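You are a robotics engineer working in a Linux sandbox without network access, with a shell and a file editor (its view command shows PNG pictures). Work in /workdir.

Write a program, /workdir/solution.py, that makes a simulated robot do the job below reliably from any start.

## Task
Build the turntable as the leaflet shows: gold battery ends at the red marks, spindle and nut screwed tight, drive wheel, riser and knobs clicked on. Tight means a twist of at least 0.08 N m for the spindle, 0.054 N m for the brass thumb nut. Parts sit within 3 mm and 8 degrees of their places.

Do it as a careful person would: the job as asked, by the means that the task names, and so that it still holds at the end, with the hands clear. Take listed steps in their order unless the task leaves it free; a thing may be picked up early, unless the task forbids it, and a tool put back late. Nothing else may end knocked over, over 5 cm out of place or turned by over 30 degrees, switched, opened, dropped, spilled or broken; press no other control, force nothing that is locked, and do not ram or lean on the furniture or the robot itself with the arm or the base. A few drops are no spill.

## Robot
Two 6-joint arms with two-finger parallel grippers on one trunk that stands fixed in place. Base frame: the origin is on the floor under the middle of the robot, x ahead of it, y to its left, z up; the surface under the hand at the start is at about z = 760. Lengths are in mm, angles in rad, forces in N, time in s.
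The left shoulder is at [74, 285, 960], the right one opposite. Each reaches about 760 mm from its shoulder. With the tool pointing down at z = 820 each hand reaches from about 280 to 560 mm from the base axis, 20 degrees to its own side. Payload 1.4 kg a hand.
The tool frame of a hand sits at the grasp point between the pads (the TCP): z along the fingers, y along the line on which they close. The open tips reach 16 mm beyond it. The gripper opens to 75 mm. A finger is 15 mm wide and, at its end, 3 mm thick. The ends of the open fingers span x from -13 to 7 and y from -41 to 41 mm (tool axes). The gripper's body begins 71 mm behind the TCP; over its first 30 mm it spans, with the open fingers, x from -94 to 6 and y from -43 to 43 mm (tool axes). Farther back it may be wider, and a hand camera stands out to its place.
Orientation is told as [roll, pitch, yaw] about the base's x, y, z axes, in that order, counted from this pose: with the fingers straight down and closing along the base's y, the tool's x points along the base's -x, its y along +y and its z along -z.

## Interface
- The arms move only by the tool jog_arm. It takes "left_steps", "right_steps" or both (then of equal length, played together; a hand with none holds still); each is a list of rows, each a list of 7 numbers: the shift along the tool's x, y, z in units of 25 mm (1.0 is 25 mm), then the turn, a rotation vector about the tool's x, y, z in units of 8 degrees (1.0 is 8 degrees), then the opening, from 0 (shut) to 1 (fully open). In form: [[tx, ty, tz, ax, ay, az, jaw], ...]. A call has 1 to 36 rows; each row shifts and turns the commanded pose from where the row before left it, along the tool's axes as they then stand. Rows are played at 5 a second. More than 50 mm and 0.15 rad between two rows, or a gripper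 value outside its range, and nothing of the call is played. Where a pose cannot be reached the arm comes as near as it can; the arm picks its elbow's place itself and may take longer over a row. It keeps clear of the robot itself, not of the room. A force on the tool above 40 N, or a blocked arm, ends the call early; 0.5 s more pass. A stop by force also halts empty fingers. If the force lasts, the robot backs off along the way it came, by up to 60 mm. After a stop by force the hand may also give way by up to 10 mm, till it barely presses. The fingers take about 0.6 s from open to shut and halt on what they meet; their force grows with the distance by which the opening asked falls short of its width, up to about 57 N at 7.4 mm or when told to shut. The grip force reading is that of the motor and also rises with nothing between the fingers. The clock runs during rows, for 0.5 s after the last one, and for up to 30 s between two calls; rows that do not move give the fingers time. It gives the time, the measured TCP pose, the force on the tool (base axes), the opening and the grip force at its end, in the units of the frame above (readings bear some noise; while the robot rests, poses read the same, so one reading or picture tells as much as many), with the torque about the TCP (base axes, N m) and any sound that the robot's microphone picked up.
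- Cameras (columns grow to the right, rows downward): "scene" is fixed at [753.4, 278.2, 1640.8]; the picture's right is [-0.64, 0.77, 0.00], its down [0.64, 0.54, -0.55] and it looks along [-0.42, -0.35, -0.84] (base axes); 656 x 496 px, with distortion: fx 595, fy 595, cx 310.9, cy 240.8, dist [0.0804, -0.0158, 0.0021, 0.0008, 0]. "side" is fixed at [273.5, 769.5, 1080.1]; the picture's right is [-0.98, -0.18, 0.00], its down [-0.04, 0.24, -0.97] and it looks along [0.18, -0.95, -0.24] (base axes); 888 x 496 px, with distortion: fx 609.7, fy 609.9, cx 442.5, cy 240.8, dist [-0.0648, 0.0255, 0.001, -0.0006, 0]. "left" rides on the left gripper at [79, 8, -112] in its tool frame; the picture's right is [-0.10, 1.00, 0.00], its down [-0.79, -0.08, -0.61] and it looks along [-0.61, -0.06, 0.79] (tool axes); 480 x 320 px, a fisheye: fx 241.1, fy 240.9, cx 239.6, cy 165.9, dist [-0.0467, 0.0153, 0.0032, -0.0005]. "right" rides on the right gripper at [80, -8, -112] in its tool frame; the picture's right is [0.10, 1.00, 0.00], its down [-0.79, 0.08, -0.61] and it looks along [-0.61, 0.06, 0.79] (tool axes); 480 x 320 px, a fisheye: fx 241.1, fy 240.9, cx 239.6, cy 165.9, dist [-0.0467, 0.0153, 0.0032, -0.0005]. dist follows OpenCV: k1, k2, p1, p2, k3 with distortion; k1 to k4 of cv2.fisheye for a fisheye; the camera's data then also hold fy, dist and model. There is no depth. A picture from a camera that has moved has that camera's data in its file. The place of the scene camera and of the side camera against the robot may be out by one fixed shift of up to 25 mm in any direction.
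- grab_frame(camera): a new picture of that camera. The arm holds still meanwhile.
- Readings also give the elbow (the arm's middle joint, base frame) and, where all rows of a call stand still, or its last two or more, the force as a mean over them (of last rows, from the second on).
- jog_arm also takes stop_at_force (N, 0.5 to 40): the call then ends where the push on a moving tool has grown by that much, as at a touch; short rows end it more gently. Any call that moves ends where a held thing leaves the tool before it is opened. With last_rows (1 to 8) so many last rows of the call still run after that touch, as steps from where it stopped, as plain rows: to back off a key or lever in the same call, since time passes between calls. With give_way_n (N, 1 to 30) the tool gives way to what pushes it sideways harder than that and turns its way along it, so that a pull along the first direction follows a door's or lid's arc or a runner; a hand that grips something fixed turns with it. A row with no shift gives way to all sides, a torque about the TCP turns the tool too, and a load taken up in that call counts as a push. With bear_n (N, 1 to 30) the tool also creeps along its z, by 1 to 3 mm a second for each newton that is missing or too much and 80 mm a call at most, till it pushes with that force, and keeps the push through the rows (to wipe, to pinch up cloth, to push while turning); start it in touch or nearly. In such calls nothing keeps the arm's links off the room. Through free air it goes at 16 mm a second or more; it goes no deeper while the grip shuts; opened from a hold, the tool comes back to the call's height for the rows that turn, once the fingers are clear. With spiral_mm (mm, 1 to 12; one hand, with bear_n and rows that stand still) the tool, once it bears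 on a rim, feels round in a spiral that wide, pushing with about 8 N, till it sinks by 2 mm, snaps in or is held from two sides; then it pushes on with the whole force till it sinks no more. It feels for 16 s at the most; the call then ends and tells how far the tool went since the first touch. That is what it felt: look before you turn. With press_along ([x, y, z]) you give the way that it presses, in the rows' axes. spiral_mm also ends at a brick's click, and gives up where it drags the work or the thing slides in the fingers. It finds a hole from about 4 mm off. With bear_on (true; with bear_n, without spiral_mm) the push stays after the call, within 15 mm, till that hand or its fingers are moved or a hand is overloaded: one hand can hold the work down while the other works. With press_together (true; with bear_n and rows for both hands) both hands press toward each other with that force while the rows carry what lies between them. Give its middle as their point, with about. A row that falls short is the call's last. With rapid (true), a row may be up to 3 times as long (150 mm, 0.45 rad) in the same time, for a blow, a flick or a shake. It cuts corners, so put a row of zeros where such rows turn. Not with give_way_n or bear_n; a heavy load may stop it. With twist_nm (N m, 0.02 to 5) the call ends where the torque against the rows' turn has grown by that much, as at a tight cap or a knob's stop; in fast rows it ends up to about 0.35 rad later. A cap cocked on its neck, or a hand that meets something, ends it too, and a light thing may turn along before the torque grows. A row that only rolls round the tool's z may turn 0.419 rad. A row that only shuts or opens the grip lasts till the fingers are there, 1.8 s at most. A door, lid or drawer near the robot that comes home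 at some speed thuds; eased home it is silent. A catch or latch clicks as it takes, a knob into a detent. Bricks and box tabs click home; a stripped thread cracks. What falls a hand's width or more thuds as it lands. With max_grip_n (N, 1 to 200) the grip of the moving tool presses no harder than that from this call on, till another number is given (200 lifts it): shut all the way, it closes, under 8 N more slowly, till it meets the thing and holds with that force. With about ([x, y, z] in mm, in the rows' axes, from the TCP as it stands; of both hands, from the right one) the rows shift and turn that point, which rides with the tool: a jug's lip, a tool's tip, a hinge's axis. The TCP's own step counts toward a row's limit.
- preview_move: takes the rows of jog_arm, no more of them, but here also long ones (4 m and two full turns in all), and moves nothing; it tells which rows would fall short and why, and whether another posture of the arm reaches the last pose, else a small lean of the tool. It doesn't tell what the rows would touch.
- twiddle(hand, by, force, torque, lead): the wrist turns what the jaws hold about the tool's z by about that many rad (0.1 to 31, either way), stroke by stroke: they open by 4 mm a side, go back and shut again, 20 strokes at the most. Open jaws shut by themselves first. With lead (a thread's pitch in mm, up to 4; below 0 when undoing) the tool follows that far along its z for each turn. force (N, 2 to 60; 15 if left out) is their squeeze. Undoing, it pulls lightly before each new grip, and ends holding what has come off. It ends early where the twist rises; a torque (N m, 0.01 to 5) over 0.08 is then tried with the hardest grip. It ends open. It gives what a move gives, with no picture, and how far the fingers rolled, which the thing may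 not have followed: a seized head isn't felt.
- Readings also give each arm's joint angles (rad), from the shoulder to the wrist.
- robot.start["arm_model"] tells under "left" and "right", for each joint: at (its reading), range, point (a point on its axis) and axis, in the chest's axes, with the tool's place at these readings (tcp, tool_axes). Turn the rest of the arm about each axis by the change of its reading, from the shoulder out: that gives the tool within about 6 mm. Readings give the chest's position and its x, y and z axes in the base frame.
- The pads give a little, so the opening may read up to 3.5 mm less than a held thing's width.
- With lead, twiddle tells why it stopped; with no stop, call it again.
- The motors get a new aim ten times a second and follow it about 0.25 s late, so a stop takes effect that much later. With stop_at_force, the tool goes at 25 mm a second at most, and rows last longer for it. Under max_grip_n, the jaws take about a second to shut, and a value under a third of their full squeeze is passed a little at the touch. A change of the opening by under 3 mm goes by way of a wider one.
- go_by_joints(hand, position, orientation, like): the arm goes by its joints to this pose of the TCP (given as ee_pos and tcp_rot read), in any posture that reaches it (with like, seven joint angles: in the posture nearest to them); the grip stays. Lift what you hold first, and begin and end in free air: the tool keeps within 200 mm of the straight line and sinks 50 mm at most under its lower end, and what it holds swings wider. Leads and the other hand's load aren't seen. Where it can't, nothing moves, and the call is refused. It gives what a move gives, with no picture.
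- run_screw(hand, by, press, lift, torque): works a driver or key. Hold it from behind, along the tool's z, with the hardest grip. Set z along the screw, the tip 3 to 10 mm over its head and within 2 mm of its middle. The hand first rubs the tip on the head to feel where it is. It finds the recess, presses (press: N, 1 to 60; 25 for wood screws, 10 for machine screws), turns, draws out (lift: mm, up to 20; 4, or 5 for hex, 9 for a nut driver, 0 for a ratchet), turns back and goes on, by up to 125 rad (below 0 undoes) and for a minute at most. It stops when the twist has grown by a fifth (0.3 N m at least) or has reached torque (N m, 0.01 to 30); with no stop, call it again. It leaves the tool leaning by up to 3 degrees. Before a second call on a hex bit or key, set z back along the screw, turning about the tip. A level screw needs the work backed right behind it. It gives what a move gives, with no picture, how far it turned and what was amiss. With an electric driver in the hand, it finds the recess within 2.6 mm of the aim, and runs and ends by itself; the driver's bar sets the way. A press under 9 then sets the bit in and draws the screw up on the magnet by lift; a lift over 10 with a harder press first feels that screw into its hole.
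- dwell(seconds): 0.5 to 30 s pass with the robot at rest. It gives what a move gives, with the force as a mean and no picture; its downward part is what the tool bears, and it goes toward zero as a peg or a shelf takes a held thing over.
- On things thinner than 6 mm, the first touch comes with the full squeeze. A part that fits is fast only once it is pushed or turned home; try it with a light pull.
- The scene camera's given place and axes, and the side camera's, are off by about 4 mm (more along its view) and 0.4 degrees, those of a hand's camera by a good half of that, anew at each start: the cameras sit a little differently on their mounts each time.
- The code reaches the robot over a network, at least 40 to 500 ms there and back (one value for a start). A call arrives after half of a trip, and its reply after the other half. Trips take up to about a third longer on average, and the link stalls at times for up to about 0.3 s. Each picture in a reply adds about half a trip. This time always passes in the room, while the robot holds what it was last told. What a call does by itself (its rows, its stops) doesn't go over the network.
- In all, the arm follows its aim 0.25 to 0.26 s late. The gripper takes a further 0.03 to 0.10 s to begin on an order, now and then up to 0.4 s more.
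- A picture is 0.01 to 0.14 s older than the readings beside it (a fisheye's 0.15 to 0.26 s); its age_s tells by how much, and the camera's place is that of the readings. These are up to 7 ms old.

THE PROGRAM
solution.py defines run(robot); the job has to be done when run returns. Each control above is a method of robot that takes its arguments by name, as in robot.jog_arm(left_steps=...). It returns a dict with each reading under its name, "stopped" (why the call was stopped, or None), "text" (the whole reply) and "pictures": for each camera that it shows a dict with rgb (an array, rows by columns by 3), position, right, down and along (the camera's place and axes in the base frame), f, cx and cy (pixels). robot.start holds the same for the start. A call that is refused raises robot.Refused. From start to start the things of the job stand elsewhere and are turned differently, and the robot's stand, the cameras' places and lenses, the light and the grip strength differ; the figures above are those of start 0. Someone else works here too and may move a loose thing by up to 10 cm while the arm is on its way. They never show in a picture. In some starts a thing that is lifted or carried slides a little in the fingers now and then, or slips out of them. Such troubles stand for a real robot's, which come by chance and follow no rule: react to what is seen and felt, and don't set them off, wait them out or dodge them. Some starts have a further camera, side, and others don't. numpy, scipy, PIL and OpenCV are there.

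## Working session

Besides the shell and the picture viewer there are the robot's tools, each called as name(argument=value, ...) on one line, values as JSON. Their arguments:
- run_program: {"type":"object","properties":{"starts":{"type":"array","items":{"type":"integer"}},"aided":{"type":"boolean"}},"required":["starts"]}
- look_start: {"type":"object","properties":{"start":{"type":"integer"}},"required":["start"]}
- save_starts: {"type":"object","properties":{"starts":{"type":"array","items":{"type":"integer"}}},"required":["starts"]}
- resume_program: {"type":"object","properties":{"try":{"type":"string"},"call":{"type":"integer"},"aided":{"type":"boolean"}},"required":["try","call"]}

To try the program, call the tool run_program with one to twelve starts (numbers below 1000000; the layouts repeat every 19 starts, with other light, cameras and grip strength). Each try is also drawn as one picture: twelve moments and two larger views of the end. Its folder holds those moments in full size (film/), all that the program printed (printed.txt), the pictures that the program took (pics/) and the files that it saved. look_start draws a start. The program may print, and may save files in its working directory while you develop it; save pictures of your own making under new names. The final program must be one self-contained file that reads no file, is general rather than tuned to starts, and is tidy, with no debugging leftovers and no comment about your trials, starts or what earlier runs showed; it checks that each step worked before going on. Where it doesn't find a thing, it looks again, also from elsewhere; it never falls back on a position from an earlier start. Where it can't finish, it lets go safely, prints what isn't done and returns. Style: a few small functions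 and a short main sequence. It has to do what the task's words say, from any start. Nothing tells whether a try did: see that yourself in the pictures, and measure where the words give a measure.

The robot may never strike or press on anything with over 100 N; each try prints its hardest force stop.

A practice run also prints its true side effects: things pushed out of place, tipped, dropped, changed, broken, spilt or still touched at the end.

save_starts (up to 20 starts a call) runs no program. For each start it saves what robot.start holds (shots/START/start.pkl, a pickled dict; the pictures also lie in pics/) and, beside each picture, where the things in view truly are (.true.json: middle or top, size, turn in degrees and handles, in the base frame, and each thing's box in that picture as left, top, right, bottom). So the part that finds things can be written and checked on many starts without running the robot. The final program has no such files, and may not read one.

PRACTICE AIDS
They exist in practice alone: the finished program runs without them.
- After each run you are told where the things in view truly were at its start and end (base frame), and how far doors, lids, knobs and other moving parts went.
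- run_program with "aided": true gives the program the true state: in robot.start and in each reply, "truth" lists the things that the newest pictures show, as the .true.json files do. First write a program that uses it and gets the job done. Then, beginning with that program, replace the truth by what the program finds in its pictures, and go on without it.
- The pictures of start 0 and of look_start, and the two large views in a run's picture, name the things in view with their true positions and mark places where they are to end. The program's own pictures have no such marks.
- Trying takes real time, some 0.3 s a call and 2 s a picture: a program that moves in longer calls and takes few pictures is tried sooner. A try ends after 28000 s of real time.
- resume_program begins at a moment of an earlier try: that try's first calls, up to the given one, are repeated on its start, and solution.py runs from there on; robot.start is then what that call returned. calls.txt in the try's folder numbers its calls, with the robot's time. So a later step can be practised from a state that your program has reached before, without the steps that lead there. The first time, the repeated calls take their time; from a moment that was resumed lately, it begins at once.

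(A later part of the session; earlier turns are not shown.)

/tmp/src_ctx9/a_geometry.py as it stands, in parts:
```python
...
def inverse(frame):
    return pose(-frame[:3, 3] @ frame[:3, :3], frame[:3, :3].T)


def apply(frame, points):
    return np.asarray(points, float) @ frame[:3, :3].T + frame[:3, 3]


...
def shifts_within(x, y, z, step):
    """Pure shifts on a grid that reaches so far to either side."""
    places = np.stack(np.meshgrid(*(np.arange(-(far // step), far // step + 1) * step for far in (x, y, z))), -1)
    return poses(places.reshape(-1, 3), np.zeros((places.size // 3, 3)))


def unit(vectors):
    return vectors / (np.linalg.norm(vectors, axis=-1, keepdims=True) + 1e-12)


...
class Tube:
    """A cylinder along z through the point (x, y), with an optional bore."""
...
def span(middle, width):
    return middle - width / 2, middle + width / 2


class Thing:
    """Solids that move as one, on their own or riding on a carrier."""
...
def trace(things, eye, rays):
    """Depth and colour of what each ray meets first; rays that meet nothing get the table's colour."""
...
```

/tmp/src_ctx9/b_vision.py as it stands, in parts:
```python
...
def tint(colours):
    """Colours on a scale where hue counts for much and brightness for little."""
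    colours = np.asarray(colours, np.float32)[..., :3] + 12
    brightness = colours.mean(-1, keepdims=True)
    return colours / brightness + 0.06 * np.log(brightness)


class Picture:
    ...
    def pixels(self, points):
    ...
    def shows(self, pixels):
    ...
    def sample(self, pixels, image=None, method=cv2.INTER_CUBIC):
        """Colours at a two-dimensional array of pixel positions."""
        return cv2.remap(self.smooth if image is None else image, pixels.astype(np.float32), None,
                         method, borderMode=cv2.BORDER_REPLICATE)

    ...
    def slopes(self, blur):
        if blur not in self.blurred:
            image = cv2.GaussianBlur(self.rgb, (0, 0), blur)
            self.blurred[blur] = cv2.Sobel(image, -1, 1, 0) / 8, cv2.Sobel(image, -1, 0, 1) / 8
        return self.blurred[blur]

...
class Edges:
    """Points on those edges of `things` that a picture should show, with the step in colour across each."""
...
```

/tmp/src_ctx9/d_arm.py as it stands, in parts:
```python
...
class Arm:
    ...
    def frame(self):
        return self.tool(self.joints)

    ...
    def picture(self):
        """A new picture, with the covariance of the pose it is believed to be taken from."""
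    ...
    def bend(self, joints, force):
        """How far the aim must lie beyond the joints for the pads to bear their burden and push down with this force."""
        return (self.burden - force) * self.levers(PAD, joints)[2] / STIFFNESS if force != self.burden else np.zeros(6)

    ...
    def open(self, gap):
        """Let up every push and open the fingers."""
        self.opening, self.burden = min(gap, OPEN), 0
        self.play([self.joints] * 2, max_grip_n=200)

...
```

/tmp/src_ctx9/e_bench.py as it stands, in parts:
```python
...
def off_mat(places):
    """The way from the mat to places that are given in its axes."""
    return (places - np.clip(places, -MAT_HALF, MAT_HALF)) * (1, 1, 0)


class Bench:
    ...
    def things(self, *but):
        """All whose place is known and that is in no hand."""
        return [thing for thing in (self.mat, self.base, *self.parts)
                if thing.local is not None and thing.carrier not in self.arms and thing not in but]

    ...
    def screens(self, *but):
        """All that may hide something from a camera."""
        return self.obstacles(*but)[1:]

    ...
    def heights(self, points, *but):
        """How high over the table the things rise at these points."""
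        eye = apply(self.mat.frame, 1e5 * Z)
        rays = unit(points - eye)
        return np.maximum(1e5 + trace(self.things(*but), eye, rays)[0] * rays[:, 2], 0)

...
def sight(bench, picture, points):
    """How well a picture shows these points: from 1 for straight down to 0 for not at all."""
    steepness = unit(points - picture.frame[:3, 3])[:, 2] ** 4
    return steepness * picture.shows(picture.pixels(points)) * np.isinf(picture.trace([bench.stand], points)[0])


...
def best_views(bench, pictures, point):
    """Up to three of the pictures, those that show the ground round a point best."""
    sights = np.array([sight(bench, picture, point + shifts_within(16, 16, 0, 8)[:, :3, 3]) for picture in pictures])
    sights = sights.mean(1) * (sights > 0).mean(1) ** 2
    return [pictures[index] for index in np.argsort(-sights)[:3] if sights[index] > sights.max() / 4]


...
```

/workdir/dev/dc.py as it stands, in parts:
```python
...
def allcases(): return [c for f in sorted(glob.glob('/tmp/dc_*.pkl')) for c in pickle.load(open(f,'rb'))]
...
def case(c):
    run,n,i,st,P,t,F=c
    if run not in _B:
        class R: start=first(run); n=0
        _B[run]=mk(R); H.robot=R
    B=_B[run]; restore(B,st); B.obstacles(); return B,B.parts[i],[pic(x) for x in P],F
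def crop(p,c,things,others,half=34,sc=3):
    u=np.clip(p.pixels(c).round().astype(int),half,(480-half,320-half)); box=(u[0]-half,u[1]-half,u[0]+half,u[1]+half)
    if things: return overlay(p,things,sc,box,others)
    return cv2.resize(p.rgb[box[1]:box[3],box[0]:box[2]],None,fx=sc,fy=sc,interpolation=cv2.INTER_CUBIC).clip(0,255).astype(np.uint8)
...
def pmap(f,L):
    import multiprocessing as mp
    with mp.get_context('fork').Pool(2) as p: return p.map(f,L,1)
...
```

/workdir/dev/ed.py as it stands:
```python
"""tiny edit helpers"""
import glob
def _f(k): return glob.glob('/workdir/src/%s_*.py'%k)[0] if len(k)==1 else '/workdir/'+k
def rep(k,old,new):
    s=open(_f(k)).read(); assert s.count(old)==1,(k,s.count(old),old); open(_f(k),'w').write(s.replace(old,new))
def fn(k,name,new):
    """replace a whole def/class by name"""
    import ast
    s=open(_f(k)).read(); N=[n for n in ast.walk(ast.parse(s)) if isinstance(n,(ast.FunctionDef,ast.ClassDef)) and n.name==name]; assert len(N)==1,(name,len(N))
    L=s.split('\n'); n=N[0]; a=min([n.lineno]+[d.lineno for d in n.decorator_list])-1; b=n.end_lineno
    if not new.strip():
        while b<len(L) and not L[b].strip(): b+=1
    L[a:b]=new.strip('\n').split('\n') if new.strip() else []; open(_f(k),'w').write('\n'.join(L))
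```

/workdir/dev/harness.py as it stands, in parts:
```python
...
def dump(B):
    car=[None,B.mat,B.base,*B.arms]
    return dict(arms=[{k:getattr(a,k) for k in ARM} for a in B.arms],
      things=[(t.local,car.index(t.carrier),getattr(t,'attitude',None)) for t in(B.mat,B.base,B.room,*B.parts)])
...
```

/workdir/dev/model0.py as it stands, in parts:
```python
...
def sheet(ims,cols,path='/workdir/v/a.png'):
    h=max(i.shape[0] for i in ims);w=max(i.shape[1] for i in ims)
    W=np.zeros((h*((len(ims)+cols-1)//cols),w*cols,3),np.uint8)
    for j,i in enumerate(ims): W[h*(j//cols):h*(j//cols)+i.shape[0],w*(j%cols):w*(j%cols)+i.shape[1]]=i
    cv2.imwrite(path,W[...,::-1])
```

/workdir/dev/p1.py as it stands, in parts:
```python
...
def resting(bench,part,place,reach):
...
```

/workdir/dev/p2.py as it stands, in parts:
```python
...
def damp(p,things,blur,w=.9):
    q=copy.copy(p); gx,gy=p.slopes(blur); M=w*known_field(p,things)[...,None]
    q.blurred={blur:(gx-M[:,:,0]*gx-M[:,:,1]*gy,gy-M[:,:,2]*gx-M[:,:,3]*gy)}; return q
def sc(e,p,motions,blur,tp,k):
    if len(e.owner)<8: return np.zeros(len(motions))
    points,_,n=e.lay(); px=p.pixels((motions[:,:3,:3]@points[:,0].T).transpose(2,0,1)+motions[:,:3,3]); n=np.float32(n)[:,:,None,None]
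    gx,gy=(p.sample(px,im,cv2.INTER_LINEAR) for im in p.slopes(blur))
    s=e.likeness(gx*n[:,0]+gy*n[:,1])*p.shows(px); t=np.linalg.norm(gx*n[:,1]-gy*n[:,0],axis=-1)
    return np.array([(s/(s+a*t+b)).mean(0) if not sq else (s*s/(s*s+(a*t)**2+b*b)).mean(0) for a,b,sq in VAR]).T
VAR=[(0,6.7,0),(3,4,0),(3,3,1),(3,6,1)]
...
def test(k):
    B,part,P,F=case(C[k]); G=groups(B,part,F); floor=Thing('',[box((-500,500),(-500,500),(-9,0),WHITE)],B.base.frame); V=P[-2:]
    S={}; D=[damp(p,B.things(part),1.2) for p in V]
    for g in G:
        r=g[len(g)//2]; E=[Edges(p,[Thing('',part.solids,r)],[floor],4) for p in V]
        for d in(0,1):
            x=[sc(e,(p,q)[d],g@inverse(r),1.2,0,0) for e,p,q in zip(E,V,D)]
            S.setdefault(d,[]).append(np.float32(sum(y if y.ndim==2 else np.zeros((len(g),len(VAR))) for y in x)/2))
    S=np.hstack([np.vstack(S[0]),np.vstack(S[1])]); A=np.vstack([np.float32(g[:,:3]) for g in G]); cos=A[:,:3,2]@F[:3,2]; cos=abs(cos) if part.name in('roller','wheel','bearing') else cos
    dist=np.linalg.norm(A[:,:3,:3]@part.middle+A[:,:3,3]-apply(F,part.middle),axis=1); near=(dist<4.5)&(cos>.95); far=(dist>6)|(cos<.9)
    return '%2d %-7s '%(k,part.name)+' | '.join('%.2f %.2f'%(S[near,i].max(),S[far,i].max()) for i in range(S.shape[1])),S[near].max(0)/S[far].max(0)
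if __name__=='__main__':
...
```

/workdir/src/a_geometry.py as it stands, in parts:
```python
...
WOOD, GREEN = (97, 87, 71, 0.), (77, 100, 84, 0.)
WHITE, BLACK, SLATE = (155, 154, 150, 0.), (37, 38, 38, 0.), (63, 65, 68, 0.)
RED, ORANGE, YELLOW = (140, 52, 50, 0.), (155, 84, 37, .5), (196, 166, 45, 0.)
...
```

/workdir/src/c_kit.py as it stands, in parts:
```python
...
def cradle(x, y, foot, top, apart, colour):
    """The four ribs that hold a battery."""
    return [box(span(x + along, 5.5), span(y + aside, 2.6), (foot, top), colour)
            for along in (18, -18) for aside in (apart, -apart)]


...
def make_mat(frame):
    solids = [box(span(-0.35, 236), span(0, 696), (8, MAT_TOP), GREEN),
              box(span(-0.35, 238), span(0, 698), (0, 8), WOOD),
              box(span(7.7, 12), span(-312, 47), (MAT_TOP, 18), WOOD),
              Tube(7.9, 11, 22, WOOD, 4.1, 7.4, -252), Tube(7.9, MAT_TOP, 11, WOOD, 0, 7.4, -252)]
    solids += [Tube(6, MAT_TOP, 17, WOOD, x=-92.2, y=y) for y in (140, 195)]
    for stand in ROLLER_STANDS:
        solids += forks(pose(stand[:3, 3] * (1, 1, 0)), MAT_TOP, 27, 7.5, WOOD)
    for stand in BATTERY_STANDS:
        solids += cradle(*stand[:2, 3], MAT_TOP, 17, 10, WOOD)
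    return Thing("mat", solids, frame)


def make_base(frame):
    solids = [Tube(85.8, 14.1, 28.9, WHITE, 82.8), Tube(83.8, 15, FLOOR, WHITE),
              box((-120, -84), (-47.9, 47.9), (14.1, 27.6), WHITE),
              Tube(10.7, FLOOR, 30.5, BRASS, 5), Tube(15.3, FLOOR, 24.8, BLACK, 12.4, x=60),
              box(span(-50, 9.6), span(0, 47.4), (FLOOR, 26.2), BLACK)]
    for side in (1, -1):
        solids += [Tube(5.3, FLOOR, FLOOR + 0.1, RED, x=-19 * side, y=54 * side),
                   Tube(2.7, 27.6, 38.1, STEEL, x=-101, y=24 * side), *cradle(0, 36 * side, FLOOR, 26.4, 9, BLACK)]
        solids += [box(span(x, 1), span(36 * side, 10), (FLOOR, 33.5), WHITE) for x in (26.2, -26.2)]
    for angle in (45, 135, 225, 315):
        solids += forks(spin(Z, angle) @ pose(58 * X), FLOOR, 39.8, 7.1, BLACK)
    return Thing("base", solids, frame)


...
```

```bash
cd /workdir/dev; cat > /tmp/q.py <<'EOF'
from p2 import *
C=allcases(); ims=[]
y,x=np.meshgrid(np.arange(-95,95,.6),np.arange(-95,95,.6))
for k in(9,12,17,18,22,39):
    B,part,P,F=case(C[k]); pts=apply(B.base.frame,np.stack([x,y,0*x+31],-1)); p=P[-2]; px=p.pixels(pts)
    ims.append((p.sample(px)*1.3).clip(0,255).astype(np.uint8)); q=damp(p,B.things(part),1.0,1); g=np.linalg.norm(np.concatenate(q.slopes(1.0),-1),axis=-1)
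    ims.append(np.repeat((p.sample(px,g/(g+8))*255*p.shows(px)).clip(0,255).astype(np.uint8)[...,None],3,2))
    ims.append((p.trace(B.things(part),pts.reshape(-1,3))[1][:,:3]*1.3).reshape(*x.shape,3).astype(np.uint8))
sheet(ims,6)
EOF
python - < /tmp/q.py
```

```text
(no output)
```

View /workdir/v/a.png

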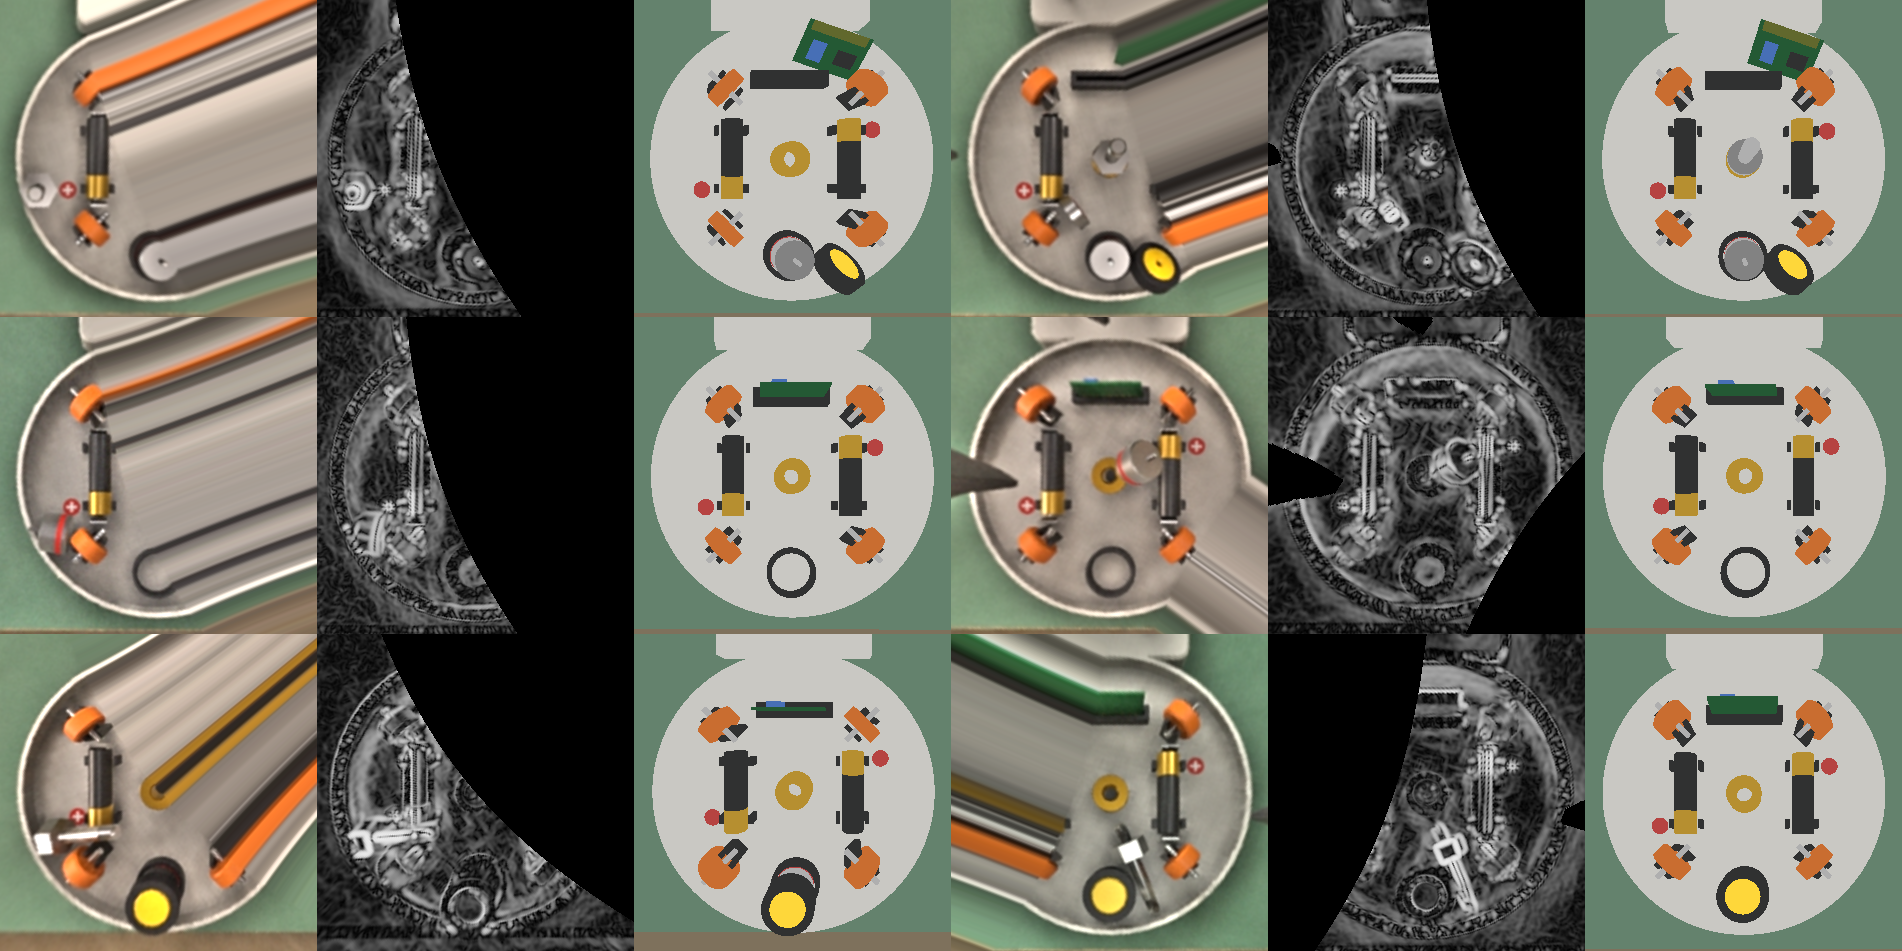

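```bash
cd /workdir/dev; python - <<'EOF'
from ed import *
rep('a','WHITE, BLACK, SLATE = (155, 154, 150, 0.), (37, 38, 38, 0.), (63, 65, 68, 0.)','WHITE, CHALK, BLACK, SLATE = (155, 154, 150, 0.), (156, 155, 151, 0.), (37, 38, 38, 0.), (63, 65, 68, 0.)')
rep('c','Tube(85.8, 14.1, 28.9, WHITE, 82.8)','Tube(85.8, 14.1, 28.9, CHALK, 82.8)')
rep('c','(FLOOR, 33.5), WHITE)','(FLOOR, 33.5), CHALK)')
EOF
cat > p3.py <<'EOF'
from p1 import *
def foreign(B,part,p,pts):
    """pts: 2d grid of points 1 mm apart -> (strangeness, valid)"""
    known=np.float32(p.trace(B.screens(part),pts.reshape(-1,3))[1].reshape(*pts.shape[:2],4)); px=p.pixels(pts)
    even=~cv2.morphologyEx(known,cv2.MORPH_GRADIENT,cv2.getStructuringElement(cv2.MORPH_ELLIPSE,(5,5))).any(2)&p.shows(px)
    plain=(known[:,:,None]==(WHITE,GREEN,WOOD)).all(3).any(2)
    sharp=np.linalg.norm(p.sample(px,np.concatenate(p.slopes(.8),-1)[...,:3]),axis=-1)**2+np.linalg.norm(p.sample(px,p.slopes(.8)[1]),axis=-1)**2
    off=np.linalg.norm(p.sample(px,p.tints)-tint(known),axis=-1)
    return known,even,plain,sharp**.5,off
if __name__=='__main__':
  C=allcases(); ims=[]; y,x=np.meshgrid(np.arange(-110,110,1.),np.arange(-125,95,1.)); S={}
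  for k in range(len(C)):
    B,part,P,F=case(C[k]); pts=apply(B.base.frame,np.stack([x,y,0*x+29],-1))
    for p in P:
        known,even,plain,sharp,off=foreign(B,part,p,pts); even&=sight(B,p,pts.reshape(-1,3)).reshape(x.shape)>.3
        g=np.isfinite(p.trace([Thing('',part.solids,F)],pts.reshape(-1,3))[0]).reshape(x.shape); out=~cv2.dilate(np.uint8(g),np.ones((7,7))).astype(bool)
        for name in 'WHITE CHALK GREEN WOOD BLACK ORANGE BRASS POLISH YELLOW PINE RED'.split():
            m=even&(known==np.float32(globals()[name])).all(2)
            S.setdefault((name,'bare'),[]).append(np.c_[sharp[m&out],off[m&out]][::5])
            if part.name in('motor','spindle','bearing'): S.setdefault((name,'steel'),[]).append(np.c_[sharp[m&g],off[m&g]])
  for k,v in sorted(S.items()):
    v=np.vstack(v)
    if len(v)>20: print(k,len(v),np.percentile(v[:,0],(10,25,50,75,90,99)).round(0),np.percentile(v[:,1],(10,25,50,75,90,99)))
EOF
time python p3.py
```

```text
('BLACK', 'bare') 25029 [ 2.  5. 10. 17. 23. 38.] [0.02 0.03 0.04 0.07 0.11 0.28]
('BLACK', 'steel') 1094 [ 2.  5. 11. 23. 42. 80.] [0.08 0.09 0.1  0.12 0.16 0.43]
('BRASS', 'bare') 9749 [ 4.  6. 12. 25. 40. 66.] [0.03 0.05 0.08 0.15 0.22 0.35]
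('BRASS', 'steel') 422 [ 9. 14. 23. 36. 53. 74.] [0.31 0.41 0.55 0.64 0.69 0.73]
('CHALK', 'bare') 31692 [ 5. 14. 31. 46. 57. 76.] [0.01 0.02 0.03 0.06 0.09 0.14]
('CHALK', 'steel') 247 [ 5. 12. 24. 44. 65. 95.] [0.02 0.03 0.06 0.09 0.11 0.14]
('GREEN', 'bare') 394004 [ 1.  1.  2.  4.  5. 12.] [0.01 0.01 0.02 0.02 0.03 0.07]
('GREEN', 'steel') 2460 [ 2.  4.  9. 25. 50. 81.] [0.14 0.16 0.17 0.18 0.2  0.52]
('ORANGE', 'bare') 16217 [ 3.  6.  9. 17. 27. 43.] [0.02 0.04 0.06 0.09 0.12 0.24]
('ORANGE', 'steel') 45 [ 5.  7. 12. 17. 24. 28.] [0.02 0.03 0.03 0.05 0.08 0.13]
('PINE', 'bare') 1886 [ 2.  3.  4.  7. 14. 38.] [0.08 0.14 0.18 0.23 0.29 0.43]
('PINE', 'steel') 114 [ 4.  6. 12. 31. 51. 86.] [0.14 0.51 0.54 0.54 0.61 0.76]
('POLISH', 'bare') 1676 [ 1.  2.  3.  5.  8. 22.] [0.01 0.02 0.04 0.06 0.08 0.09]
('RED', 'bare') 1396 [19. 27. 34. 40. 45. 51.] [0.32 0.43 0.54 0.62 0.67 0.73]
('RED', 'steel') 294 [ 4.  7. 15. 24. 36. 61.] [0.41 0.63 0.74 0.76 0.81 0.82]
('WHITE', 'bare') 365709 [ 1.  2.  4.  6.  9. 26.] [0.01 0.01 0.02 0.03 0.05 0.08]
('WHITE', 'steel') 35379 [ 3.  6. 15. 27. 41. 77.] [0.04 0.05 0.07 0.12 0.32 0.8 ]
('WOOD', 'bare') 12378 [ 2.  3.  4.  5.  8. 19.] [0.02 0.02 0.03 0.04 0.06 0.1 ]
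('WOOD', 'steel') 84 [ 3.  6. 14. 22. 26. 39.] [0.15 0.16 0.17 0.18 0.19 0.22]
('YELLOW', 'bare') 1384 [ 1.  2.  4. 11. 25. 55.] [0.02 0.04 0.07 0.1  0.14 0.25]
real	0m29.800s
user	0m29.561s
sys	0m0.219s
```

```bash
cd /workdir/dev; cat > p3.py <<'EOF'
from p1 import *
def strangeness(picture,points,known):
    pixels=picture.pixels(points); plain=(known[...,None,:]==(WHITE,GREEN,WOOD)).all(-1).any(-1)
    slope=sum(picture.sample(pixels,image)**2 for image in picture.slopes(.8)).sum(-1)
    off=((picture.sample(pixels,picture.tints)-tint(known))**2).sum(-1)
    z=np.where(plain,off/.08**2+slope/18**2,off/.25**2)**2
    return z/(1+z)
def chart(B,part,P):
    places=shifts_within(184,480,0,2)[:,:3,3]+(-28,0,0); pts=apply(B.mat.frame,places)
    places[:,2]=cv2.blur(np.minimum(B.heights(pts,part),FLOOR).reshape(481,-1),(9,9)).ravel()+10; pts=apply(B.mat.frame,places); votes,sights=0,.1
    for p in P:
        w=sight(B,p,pts); known=np.zeros((len(pts),4)); known[w>.05]=p.trace(B.screens(part),pts[w>.05])[1]; known=known.reshape(481,-1,4)
        even=~cv2.morphologyEx(known,cv2.MORPH_GRADIENT,np.ones((3,3))).any(2); w=w.reshape(481,-1); w=w*(w>.05)
        votes=votes+w*even*strangeness(p,pts.reshape(481,-1,3),known); sights=sights+w*(.3+.7*even)
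    raw=votes/sights/(1+np.linalg.norm(off_mat(places),axis=1).reshape(481,-1)/100)
    c=cv2.GaussianBlur(raw,(0,0),part.bulk/3.5)-cv2.GaussianBlur(raw,(0,0),part.bulk/1.25)
    peaks=(c*(c==cv2.dilate(c,np.ones((13,13))))).ravel(); o=np.argsort(-peaks)[:6]
    return raw,places[o],peaks[o]
def one(k):
    B,part,P,F=case(C[k]); m=apply(inverse(B.mat.frame)@F,part.middle); s='%2d %-7s'%(k,part.name); bad=0
    for sl in(slice(0,2),slice(0,-2),slice(-2,None)):
        raw,pl,pk=chart(B,part,P[sl]); d=np.linalg.norm((pl-m)[:,:2],axis=1); i=d.argmin(); o=pk[d>part.size].max()
        s+=' | #%d d %3.0f %.2f vs %.2f'%(i,d[i],pk[i],o); bad|=pk[i]<1.4*o or d[i]>.6*part.size
    return s*int(bad),raw
if __name__=='__main__':
    C=allcases(); R=pmap(one,range(len(C))); print('\n'.join(r[0] for r in R if r[0]))
    sheet([tag(np.repeat(np.uint8(255*R[k][1][130:350])[...,None],3,2),k) for k in(4,5,6,8,9,10,11,12,17,18,21,22,23,27,29,33,34,38,39,40,42)],7)
EOF
time python p3.py
```

```text
 2 battery | #0 d   5 0.34 vs 0.26 | #0 d   4 0.35 vs 0.26 | #0 d   3 0.34 vs 0.23
 4 motor   | #5 d 128 0.19 vs 0.35 | #1 d  13 0.29 vs 0.34 | #0 d  13 0.19 vs 0.18
 5 motor   | #3 d 136 0.18 vs 0.27 | #1 d 151 0.18 vs 0.20 | #4 d   8 0.08 vs 0.18
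 6 motor   | #0 d   4 0.46 vs 0.33 | #0 d   4 0.46 vs 0.19 | #0 d   6 0.45 vs 0.30
 7 wheel   | #4 d 140 0.16 vs 0.35 | #0 d   6 0.43 vs 0.33 | #0 d   6 0.44 vs 0.22
 8 wheel   | #1 d 123 0.20 vs 0.34 | #1 d  10 0.22 vs 0.33 | #0 d   2 0.45 vs 0.30
 9 spindle | #4 d 110 0.21 vs 0.30 | #4 d 110 0.22 vs 0.33 | #4 d   5 0.19 vs 0.29
10 spindle | #0 d  18 0.28 vs 0.23 | #0 d  18 0.28 vs 0.27 | #0 d  11 0.28 vs 0.27
12 bearing | #1 d 155 0.37 vs 0.38 | #5 d   2 0.31 vs 0.38 | #0 d   2 0.39 vs 0.32
13 roller  | #4 d  93 0.16 vs 0.23 | #0 d   7 0.29 vs 0.27 | #0 d   2 0.54 vs 0.29
14 battery | #0 d  15 0.25 vs 0.21 | #0 d   6 0.33 vs 0.25 | #0 d   4 0.35 vs 0.18
15 battery | #0 d   4 0.28 vs 0.24 | #0 d   1 0.30 vs 0.24 | #1 d   3 0.27 vs 0.29
17 motor   | #0 d   6 0.37 vs 0.28 | #0 d   8 0.39 vs 0.28 | #0 d   8 0.33 vs 0.23
18 motor   | #5 d 167 0.17 vs 0.26 | #2 d 168 0.23 vs 0.30 | #0 d   4 0.25 vs 0.18
21 spindle | #5 d 174 0.19 vs 0.25 | #2 d  17 0.23 vs 0.28 | #0 d  20 0.28 vs 0.27
22 spindle | #1 d  14 0.24 vs 0.25 | #2 d  15 0.27 vs 0.28 | #0 d  12 0.32 vs 0.27
23 bearing | #0 d   1 0.41 vs 0.33 | #0 d   1 0.41 vs 0.40 | #0 d   1 0.39 vs 0.26
24 roller  | #1 d   9 0.28 vs 0.30 | #0 d   5 0.44 vs 0.31 | #0 d   6 0.38 vs 0.13
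26 battery | #1 d  21 0.22 vs 0.26 | #0 d   4 0.34 vs 0.29 | #0 d   6 0.34 vs 0.17
29 spindle | #0 d  12 0.32 vs 0.29 | #2 d  14 0.26 vs 0.33 | #0 d   6 0.23 vs 0.13
32 battery | #0 d   9 0.36 vs 0.22 | #0 d   9 0.35 vs 0.19 | #0 d   7 0.36 vs 0.26
33 motor   | #0 d   6 0.23 vs 0.20 | #3 d   7 0.20 vs 0.24 | #0 d   7 0.22 vs 0.12
34 motor   | #0 d  93 0.16 vs 0.16 | #0 d   6 0.17 vs 0.15 | #5 d   7 0.13 vs 0.19
38 spindle | #1 d  18 0.21 vs 0.15 | #1 d  16 0.23 vs 0.19 | #2 d  14 0.18 vs 0.22
real	0m23.987s
user	0m44.711s
sys	0m1.591s
```

View /workdir/v/a.png

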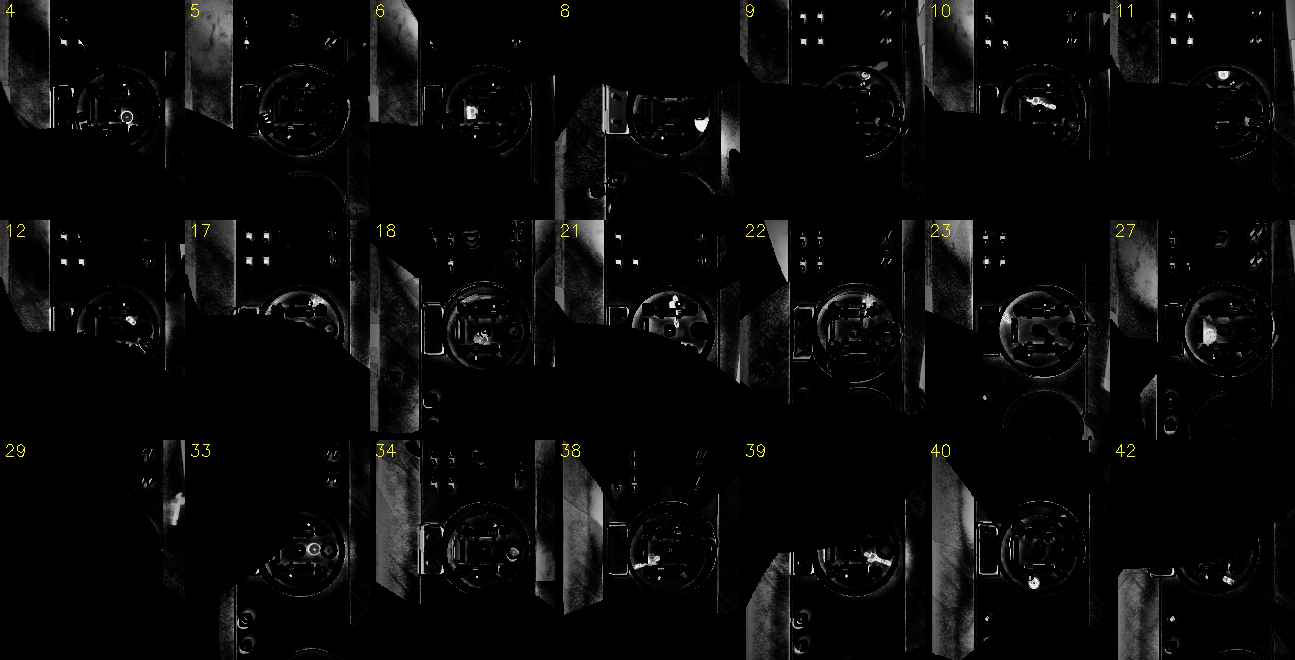

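```bash
cd /workdir/dev; python - <<'EOF'
from ed import *
rep('c','''        solids += cradle(*stand[:2, 3], MAT_TOP, 17, 10, WOOD)
''','''        x, y = stand[:2, 3]
        solids += cradle(x, y, MAT_TOP, 17, 10, WOOD)
        solids += [box(span(x + along, 5.5), span(y, 20), (MAT_TOP, 11.5), WOOD) for along in (18, -18)]
''')
rep('dev/p3.py','''    off=((picture.sample(pixels,picture.tints)-tint(known))**2).sum(-1)
''','''    off=picture.sample(pixels,picture.tints)-tint(known)
    for colour in(WHITE,GREEN,WOOD):
        m=(known==colour).all(-1)
        if m.any(): off[m]-=np.median(off[m],axis=0)
    off=(off**2).sum(-1)
''')
EOF
python p3.py
cat > p4.py <<'EOF'
"""candidates for each drop case -> /tmp/cand.pkl"""
from p3 import *
from p2 import sc,VAR
def cands(B,part,P):
    raw,pl,pk=chart(B,part,P); out=[]
    for place,peak in zip(pl[:3],pk):
        V=best_views(B,P,apply(B.mat.frame,place))
        if not V or peak<pk[0]/2: continue
        found=[]
        for g in resting(B,part,place,6+.6*part.size):
            r=g[len(g)//2]; s=0
            for p in V[:2]:
                e=Edges(p,[Thing('',part.solids,r)],[B.mat,B.base],3); y=sc(e,p,g@inverse(r),1.5,0,0); n=len(e.owner)
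                s=s+(y if y.ndim==2 else np.zeros((len(g),len(VAR))))*n/(n+10)/len(V[:2])
            found+=[(s[i],g[i]) for i in set(s.argmax(0))]
        out.append((place,peak,[P.index(v) for v in V],np.array([f[0] for f in found]),np.array([f[1] for f in found])))
    return out
def one(a):
    k,j=a; B,part,P,F=case(C[k]); t=time.process_time(); out=cands(B,part,P[:-2] if j==0 else P[-2:]); return a,out,time.process_time()-t
if __name__=='__main__':
    C=allcases(); R=pmap(one,[(k,j) for k in range(len(C)) for j in(0,1) if k not in(0,1,2,14,25,30,31)]); pickle.dump(R,open('/tmp/cand.pkl','wb'))
    for (k,j),out,t in R:
        B,part,P,F=case(C[k]); S=np.vstack([o[3] for o in out]); A=np.vstack([o[4] for o in out]); e=np.array([err(part,a,F) for a in A]); near=(e[:,0]<4.5)&((e[:,1]<18)|(part.name=='wheel')&(e[:,1]>162))
        print('%2d %-7s'%(k,part.name) if j==0 else '','%2.0fs'%t,(S>S[near].max(0)).sum(0) if near.any() else 'none',end='\n' if j else ' |')
EOF
time python p4.py
```

```text
 2 battery | #0 d   1 0.32 vs 0.24 | #0 d   5 0.34 vs 0.25 | #0 d   3 0.32 vs 0.23
 4 motor   | #3 d 124 0.14 vs 0.36 | #1 d  13 0.28 vs 0.35 | #0 d  11 0.20 vs 0.18
 5 motor   | #0 d 178 0.21 vs 0.21 | #1 d 177 0.16 vs 0.18 | #1 d  83 0.13 vs 0.17
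 7 wheel   | #3 d 202 0.19 vs 0.35 | #0 d   6 0.43 vs 0.31 | #0 d   6 0.44 vs 0.22
 8 wheel   | #1 d 121 0.22 vs 0.35 | #1 d   8 0.22 vs 0.34 | #0 d   2 0.45 vs 0.30
 9 spindle | #3 d   4 0.15 vs 0.28 | #5 d   7 0.19 vs 0.32 | #3 d   5 0.20 vs 0.28
10 spindle | #0 d  18 0.26 vs 0.21 | #2 d  18 0.26 vs 0.27 | #0 d  13 0.28 vs 0.27
12 bearing | #4 d  99 0.22 vs 0.30 | #1 d   2 0.31 vs 0.34 | #0 d   1 0.37 vs 0.32
13 roller  | #1 d 105 0.20 vs 0.21 | #0 d   7 0.29 vs 0.27 | #0 d   2 0.54 vs 0.30
14 battery | #0 d  15 0.25 vs 0.21 | #0 d   6 0.32 vs 0.26 | #0 d   4 0.35 vs 0.18
15 battery | #0 d   4 0.25 vs 0.24 | #0 d   1 0.27 vs 0.24 | #1 d   3 0.26 vs 0.29
17 motor   | #0 d   8 0.34 vs 0.28 | #0 d   8 0.36 vs 0.29 | #0 d   8 0.31 vs 0.20
18 motor   | #2 d 167 0.18 vs 0.26 | #2 d 169 0.25 vs 0.29 | #0 d   5 0.22 vs 0.19
21 spindle | #5 d 129 0.16 vs 0.24 | #1 d  17 0.25 vs 0.29 | #1 d  20 0.27 vs 0.28
22 spindle | #3 d   9 0.21 vs 0.26 | #4 d  11 0.22 vs 0.29 | #0 d  10 0.28 vs 0.27
23 bearing | #0 d   1 0.38 vs 0.34 | #1 d   1 0.39 vs 0.40 | #0 d   1 0.36 vs 0.23
24 roller  | #1 d   9 0.28 vs 0.30 | #0 d   4 0.44 vs 0.31 | #0 d   6 0.37 vs 0.13
26 battery | #1 d  20 0.21 vs 0.26 | #0 d   4 0.35 vs 0.28 | #0 d   6 0.33 vs 0.20
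29 spindle | #0 d  12 0.32 vs 0.29 | #2 d  12 0.26 vs 0.34 | #0 d   6 0.22 vs 0.13
32 battery | #0 d   9 0.34 vs 0.25 | #0 d   9 0.34 vs 0.19 | #0 d   7 0.34 vs 0.29
33 motor   | #0 d   4 0.23 vs 0.20 | #1 d   7 0.20 vs 0.20 | #0 d   6 0.24 vs 0.13
34 motor   | #0 d 113 0.17 vs 0.17 | #1 d   6 0.15 vs 0.16 | #3 d  56 0.15 vs 0.21
35 motor   | #0 d   5 0.42 vs 0.31 | #0 d   5 0.43 vs 0.22 | #0 d   5 0.43 vs 0.16
38 spindle | #1 d  16 0.18 vs 0.16 | #1 d  16 0.22 vs 0.21 | #3 d  14 0.18 vs 0.26
41 bearing | #0 d   3 0.47 vs 0.30 | #0 d   3 0.46 vs 0.33 | #0 d   3 0.47 vs 0.33
 3 board   27s [0 0 0 0] | 26s [0 0 0 0]
 4 motor    8s [ 44  41 108  55] | 16s [17  2  0  0]
 5 motor    4s none |  8s none
 6 motor    7s [0 4 6 4] | 12s [0 0 0 0]
 7 wheel    6s [0 0 0 0] |  4s [0 0 0 0]
 8 wheel    4s [1 3 3 1] |  9s [0 0 0 0]
 9 spindle 13s none | 10s none
10 spindle 21s [6233 3872  949  729] | 44s [ 0  2 12  8]
11 bearing  5s [0 0 0 0] |  4s [0 0 0 0]
12 bearing  3s [14 39 43 25] |  4s [29  1  1  1]
13 roller   3s [0 0 0 0] |  4s [0 0 0 0]
15 battery 22s [0 0 0 0] | 16s [0 0 0 0]
16 motor    2s [0 0 0 0] |  2s [0 0 0 0]
17 motor   17s [ 0  5 65 10] | 14s [ 0  0 14  0]
18 motor   10s none | 10s [19 21 42 34]
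19 wheel    6s [0 0 0 0] |  7s [0 0 0 0]
20 wheel    4s [0 0 0 0] |  7s [0 0 0 0]
21 spindle 36s [745 264 143  92] | 36s [ 5 34 64 25]
22 spindle 12s none | 24s [ 1 16 24 24]
23 bearing  5s [ 5 19 28  9] |  4s [101  86 100  85]
24 roller   5s [8 5 3 2] |  3s [0 0 0 0]
26 battery 12s [0 0 0 0] | 17s [0 0 0 0]
27 motor   13s [19 11 60 34] |  7s [0 0 0 0]
28 wheel    5s [0 0 0 0] |  7s [0 0 0 0]
29 spindle 22s [ 8 20 24 16] | 22s [0 0 0 0]
32 battery 23s [0 0 0 0] | 26s [0 0 0 0]
33 motor   26s [728  46  24  19] | 22s [2 0 0 0]
34 motor   18s [6 4 2 6] | 17s none
35 motor    9s [0 0 0 0] |  6s [0 0 0 0]
36 wheel    4s [0 0 0 0] |  6s [0 0 0 0]
37 wheel    7s [0 0 0 0] |  8s [0 0 0 0]
38 spindle 45s [3 3 8 5] | 32s [ 4  6 17 11]
39 spindle 34s [11  0  0  0] | 38s [726 248 305 301]
40 bearing  2s [0 0 0 0] |  2s [0 0 0 0]
41 bearing  4s [0 0 0 0] |  2s [0 0 0 0]
42 bearing  2s [0 0 0 0] |  5s [154  43  26   4]
real	8m8.066s
user	15m49.841s
sys	0m2.120s
```

```bash
cd /workdir/dev; cat > p5.py <<'EOF'
from p1 import *
def rays(p):
    flat=(np.stack(np.indices(p.blind.shape)[::-1],-1)-p.middle)/p.focal; a=np.linspace(0,1.5,200)
    ang=np.interp(np.linalg.norm(flat,axis=-1,keepdims=True),a*np.polyval([*p.bend[::-1],1],a*a),a)
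    return np.concatenate([unit(flat)*np.sin(ang),np.cos(ang)],-1)@p.frame[:3,:3].T
def maps(p,things):
    known=trace(things,p.frame[:3,3],rays(p).reshape(-1,3))[1].reshape(320,480,4)
    seen=cv2.GaussianBlur(p.tints,(0,0),.7); T=tint(known); plain=np.zeros((320,480),bool); ok=p.shows(np.stack(np.indices(p.blind.shape)[::-1],-1))
    for c in(WHITE,GREEN,WOOD):
        m=(known==c).all(-1); plain|=m
        if (m&ok).any(): T[m]=np.median(seen[m&ok],0)
    K=cv2.getStructuringElement(cv2.MORPH_ELLIPSE,(7,7)); lo,hi=cv2.erode(T,K),cv2.dilate(T,K); plain&=(lo==hi).all(-1)
    off=((seen-seen.clip(lo,hi))**2).sum(-1); slope=sum(im**2 for im in p.slopes(.8)).sum(-1)
    z=np.where(plain,off/.07**2+slope/16**2,off/np.where((known==BLACK).all(-1),.11,.2)**2)**2
    return ok*z/(1+z)
if __name__=='__main__':
    C=allcases(); ims=[]
    for k in(4,5,9,10,12,17,18,21,22,23,34,38,39,42):
        B,part,P,F=case(C[k]); m=apply(F,part.middle)
        for p in P[-2:]:
            f=maps(p,B.screens(part)); q=copy.copy(p); q.rgb=np.repeat(255*f[...,None],3,2); ims+=[tag(crop(p,m,[],[],60,2),k),crop(q,m,[],[],60,2)]
    sheet(ims,8)
EOF
time python p5.py
```

```text
real	0m9.727s
user	0m8.723s
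sys	0m0.903s
```

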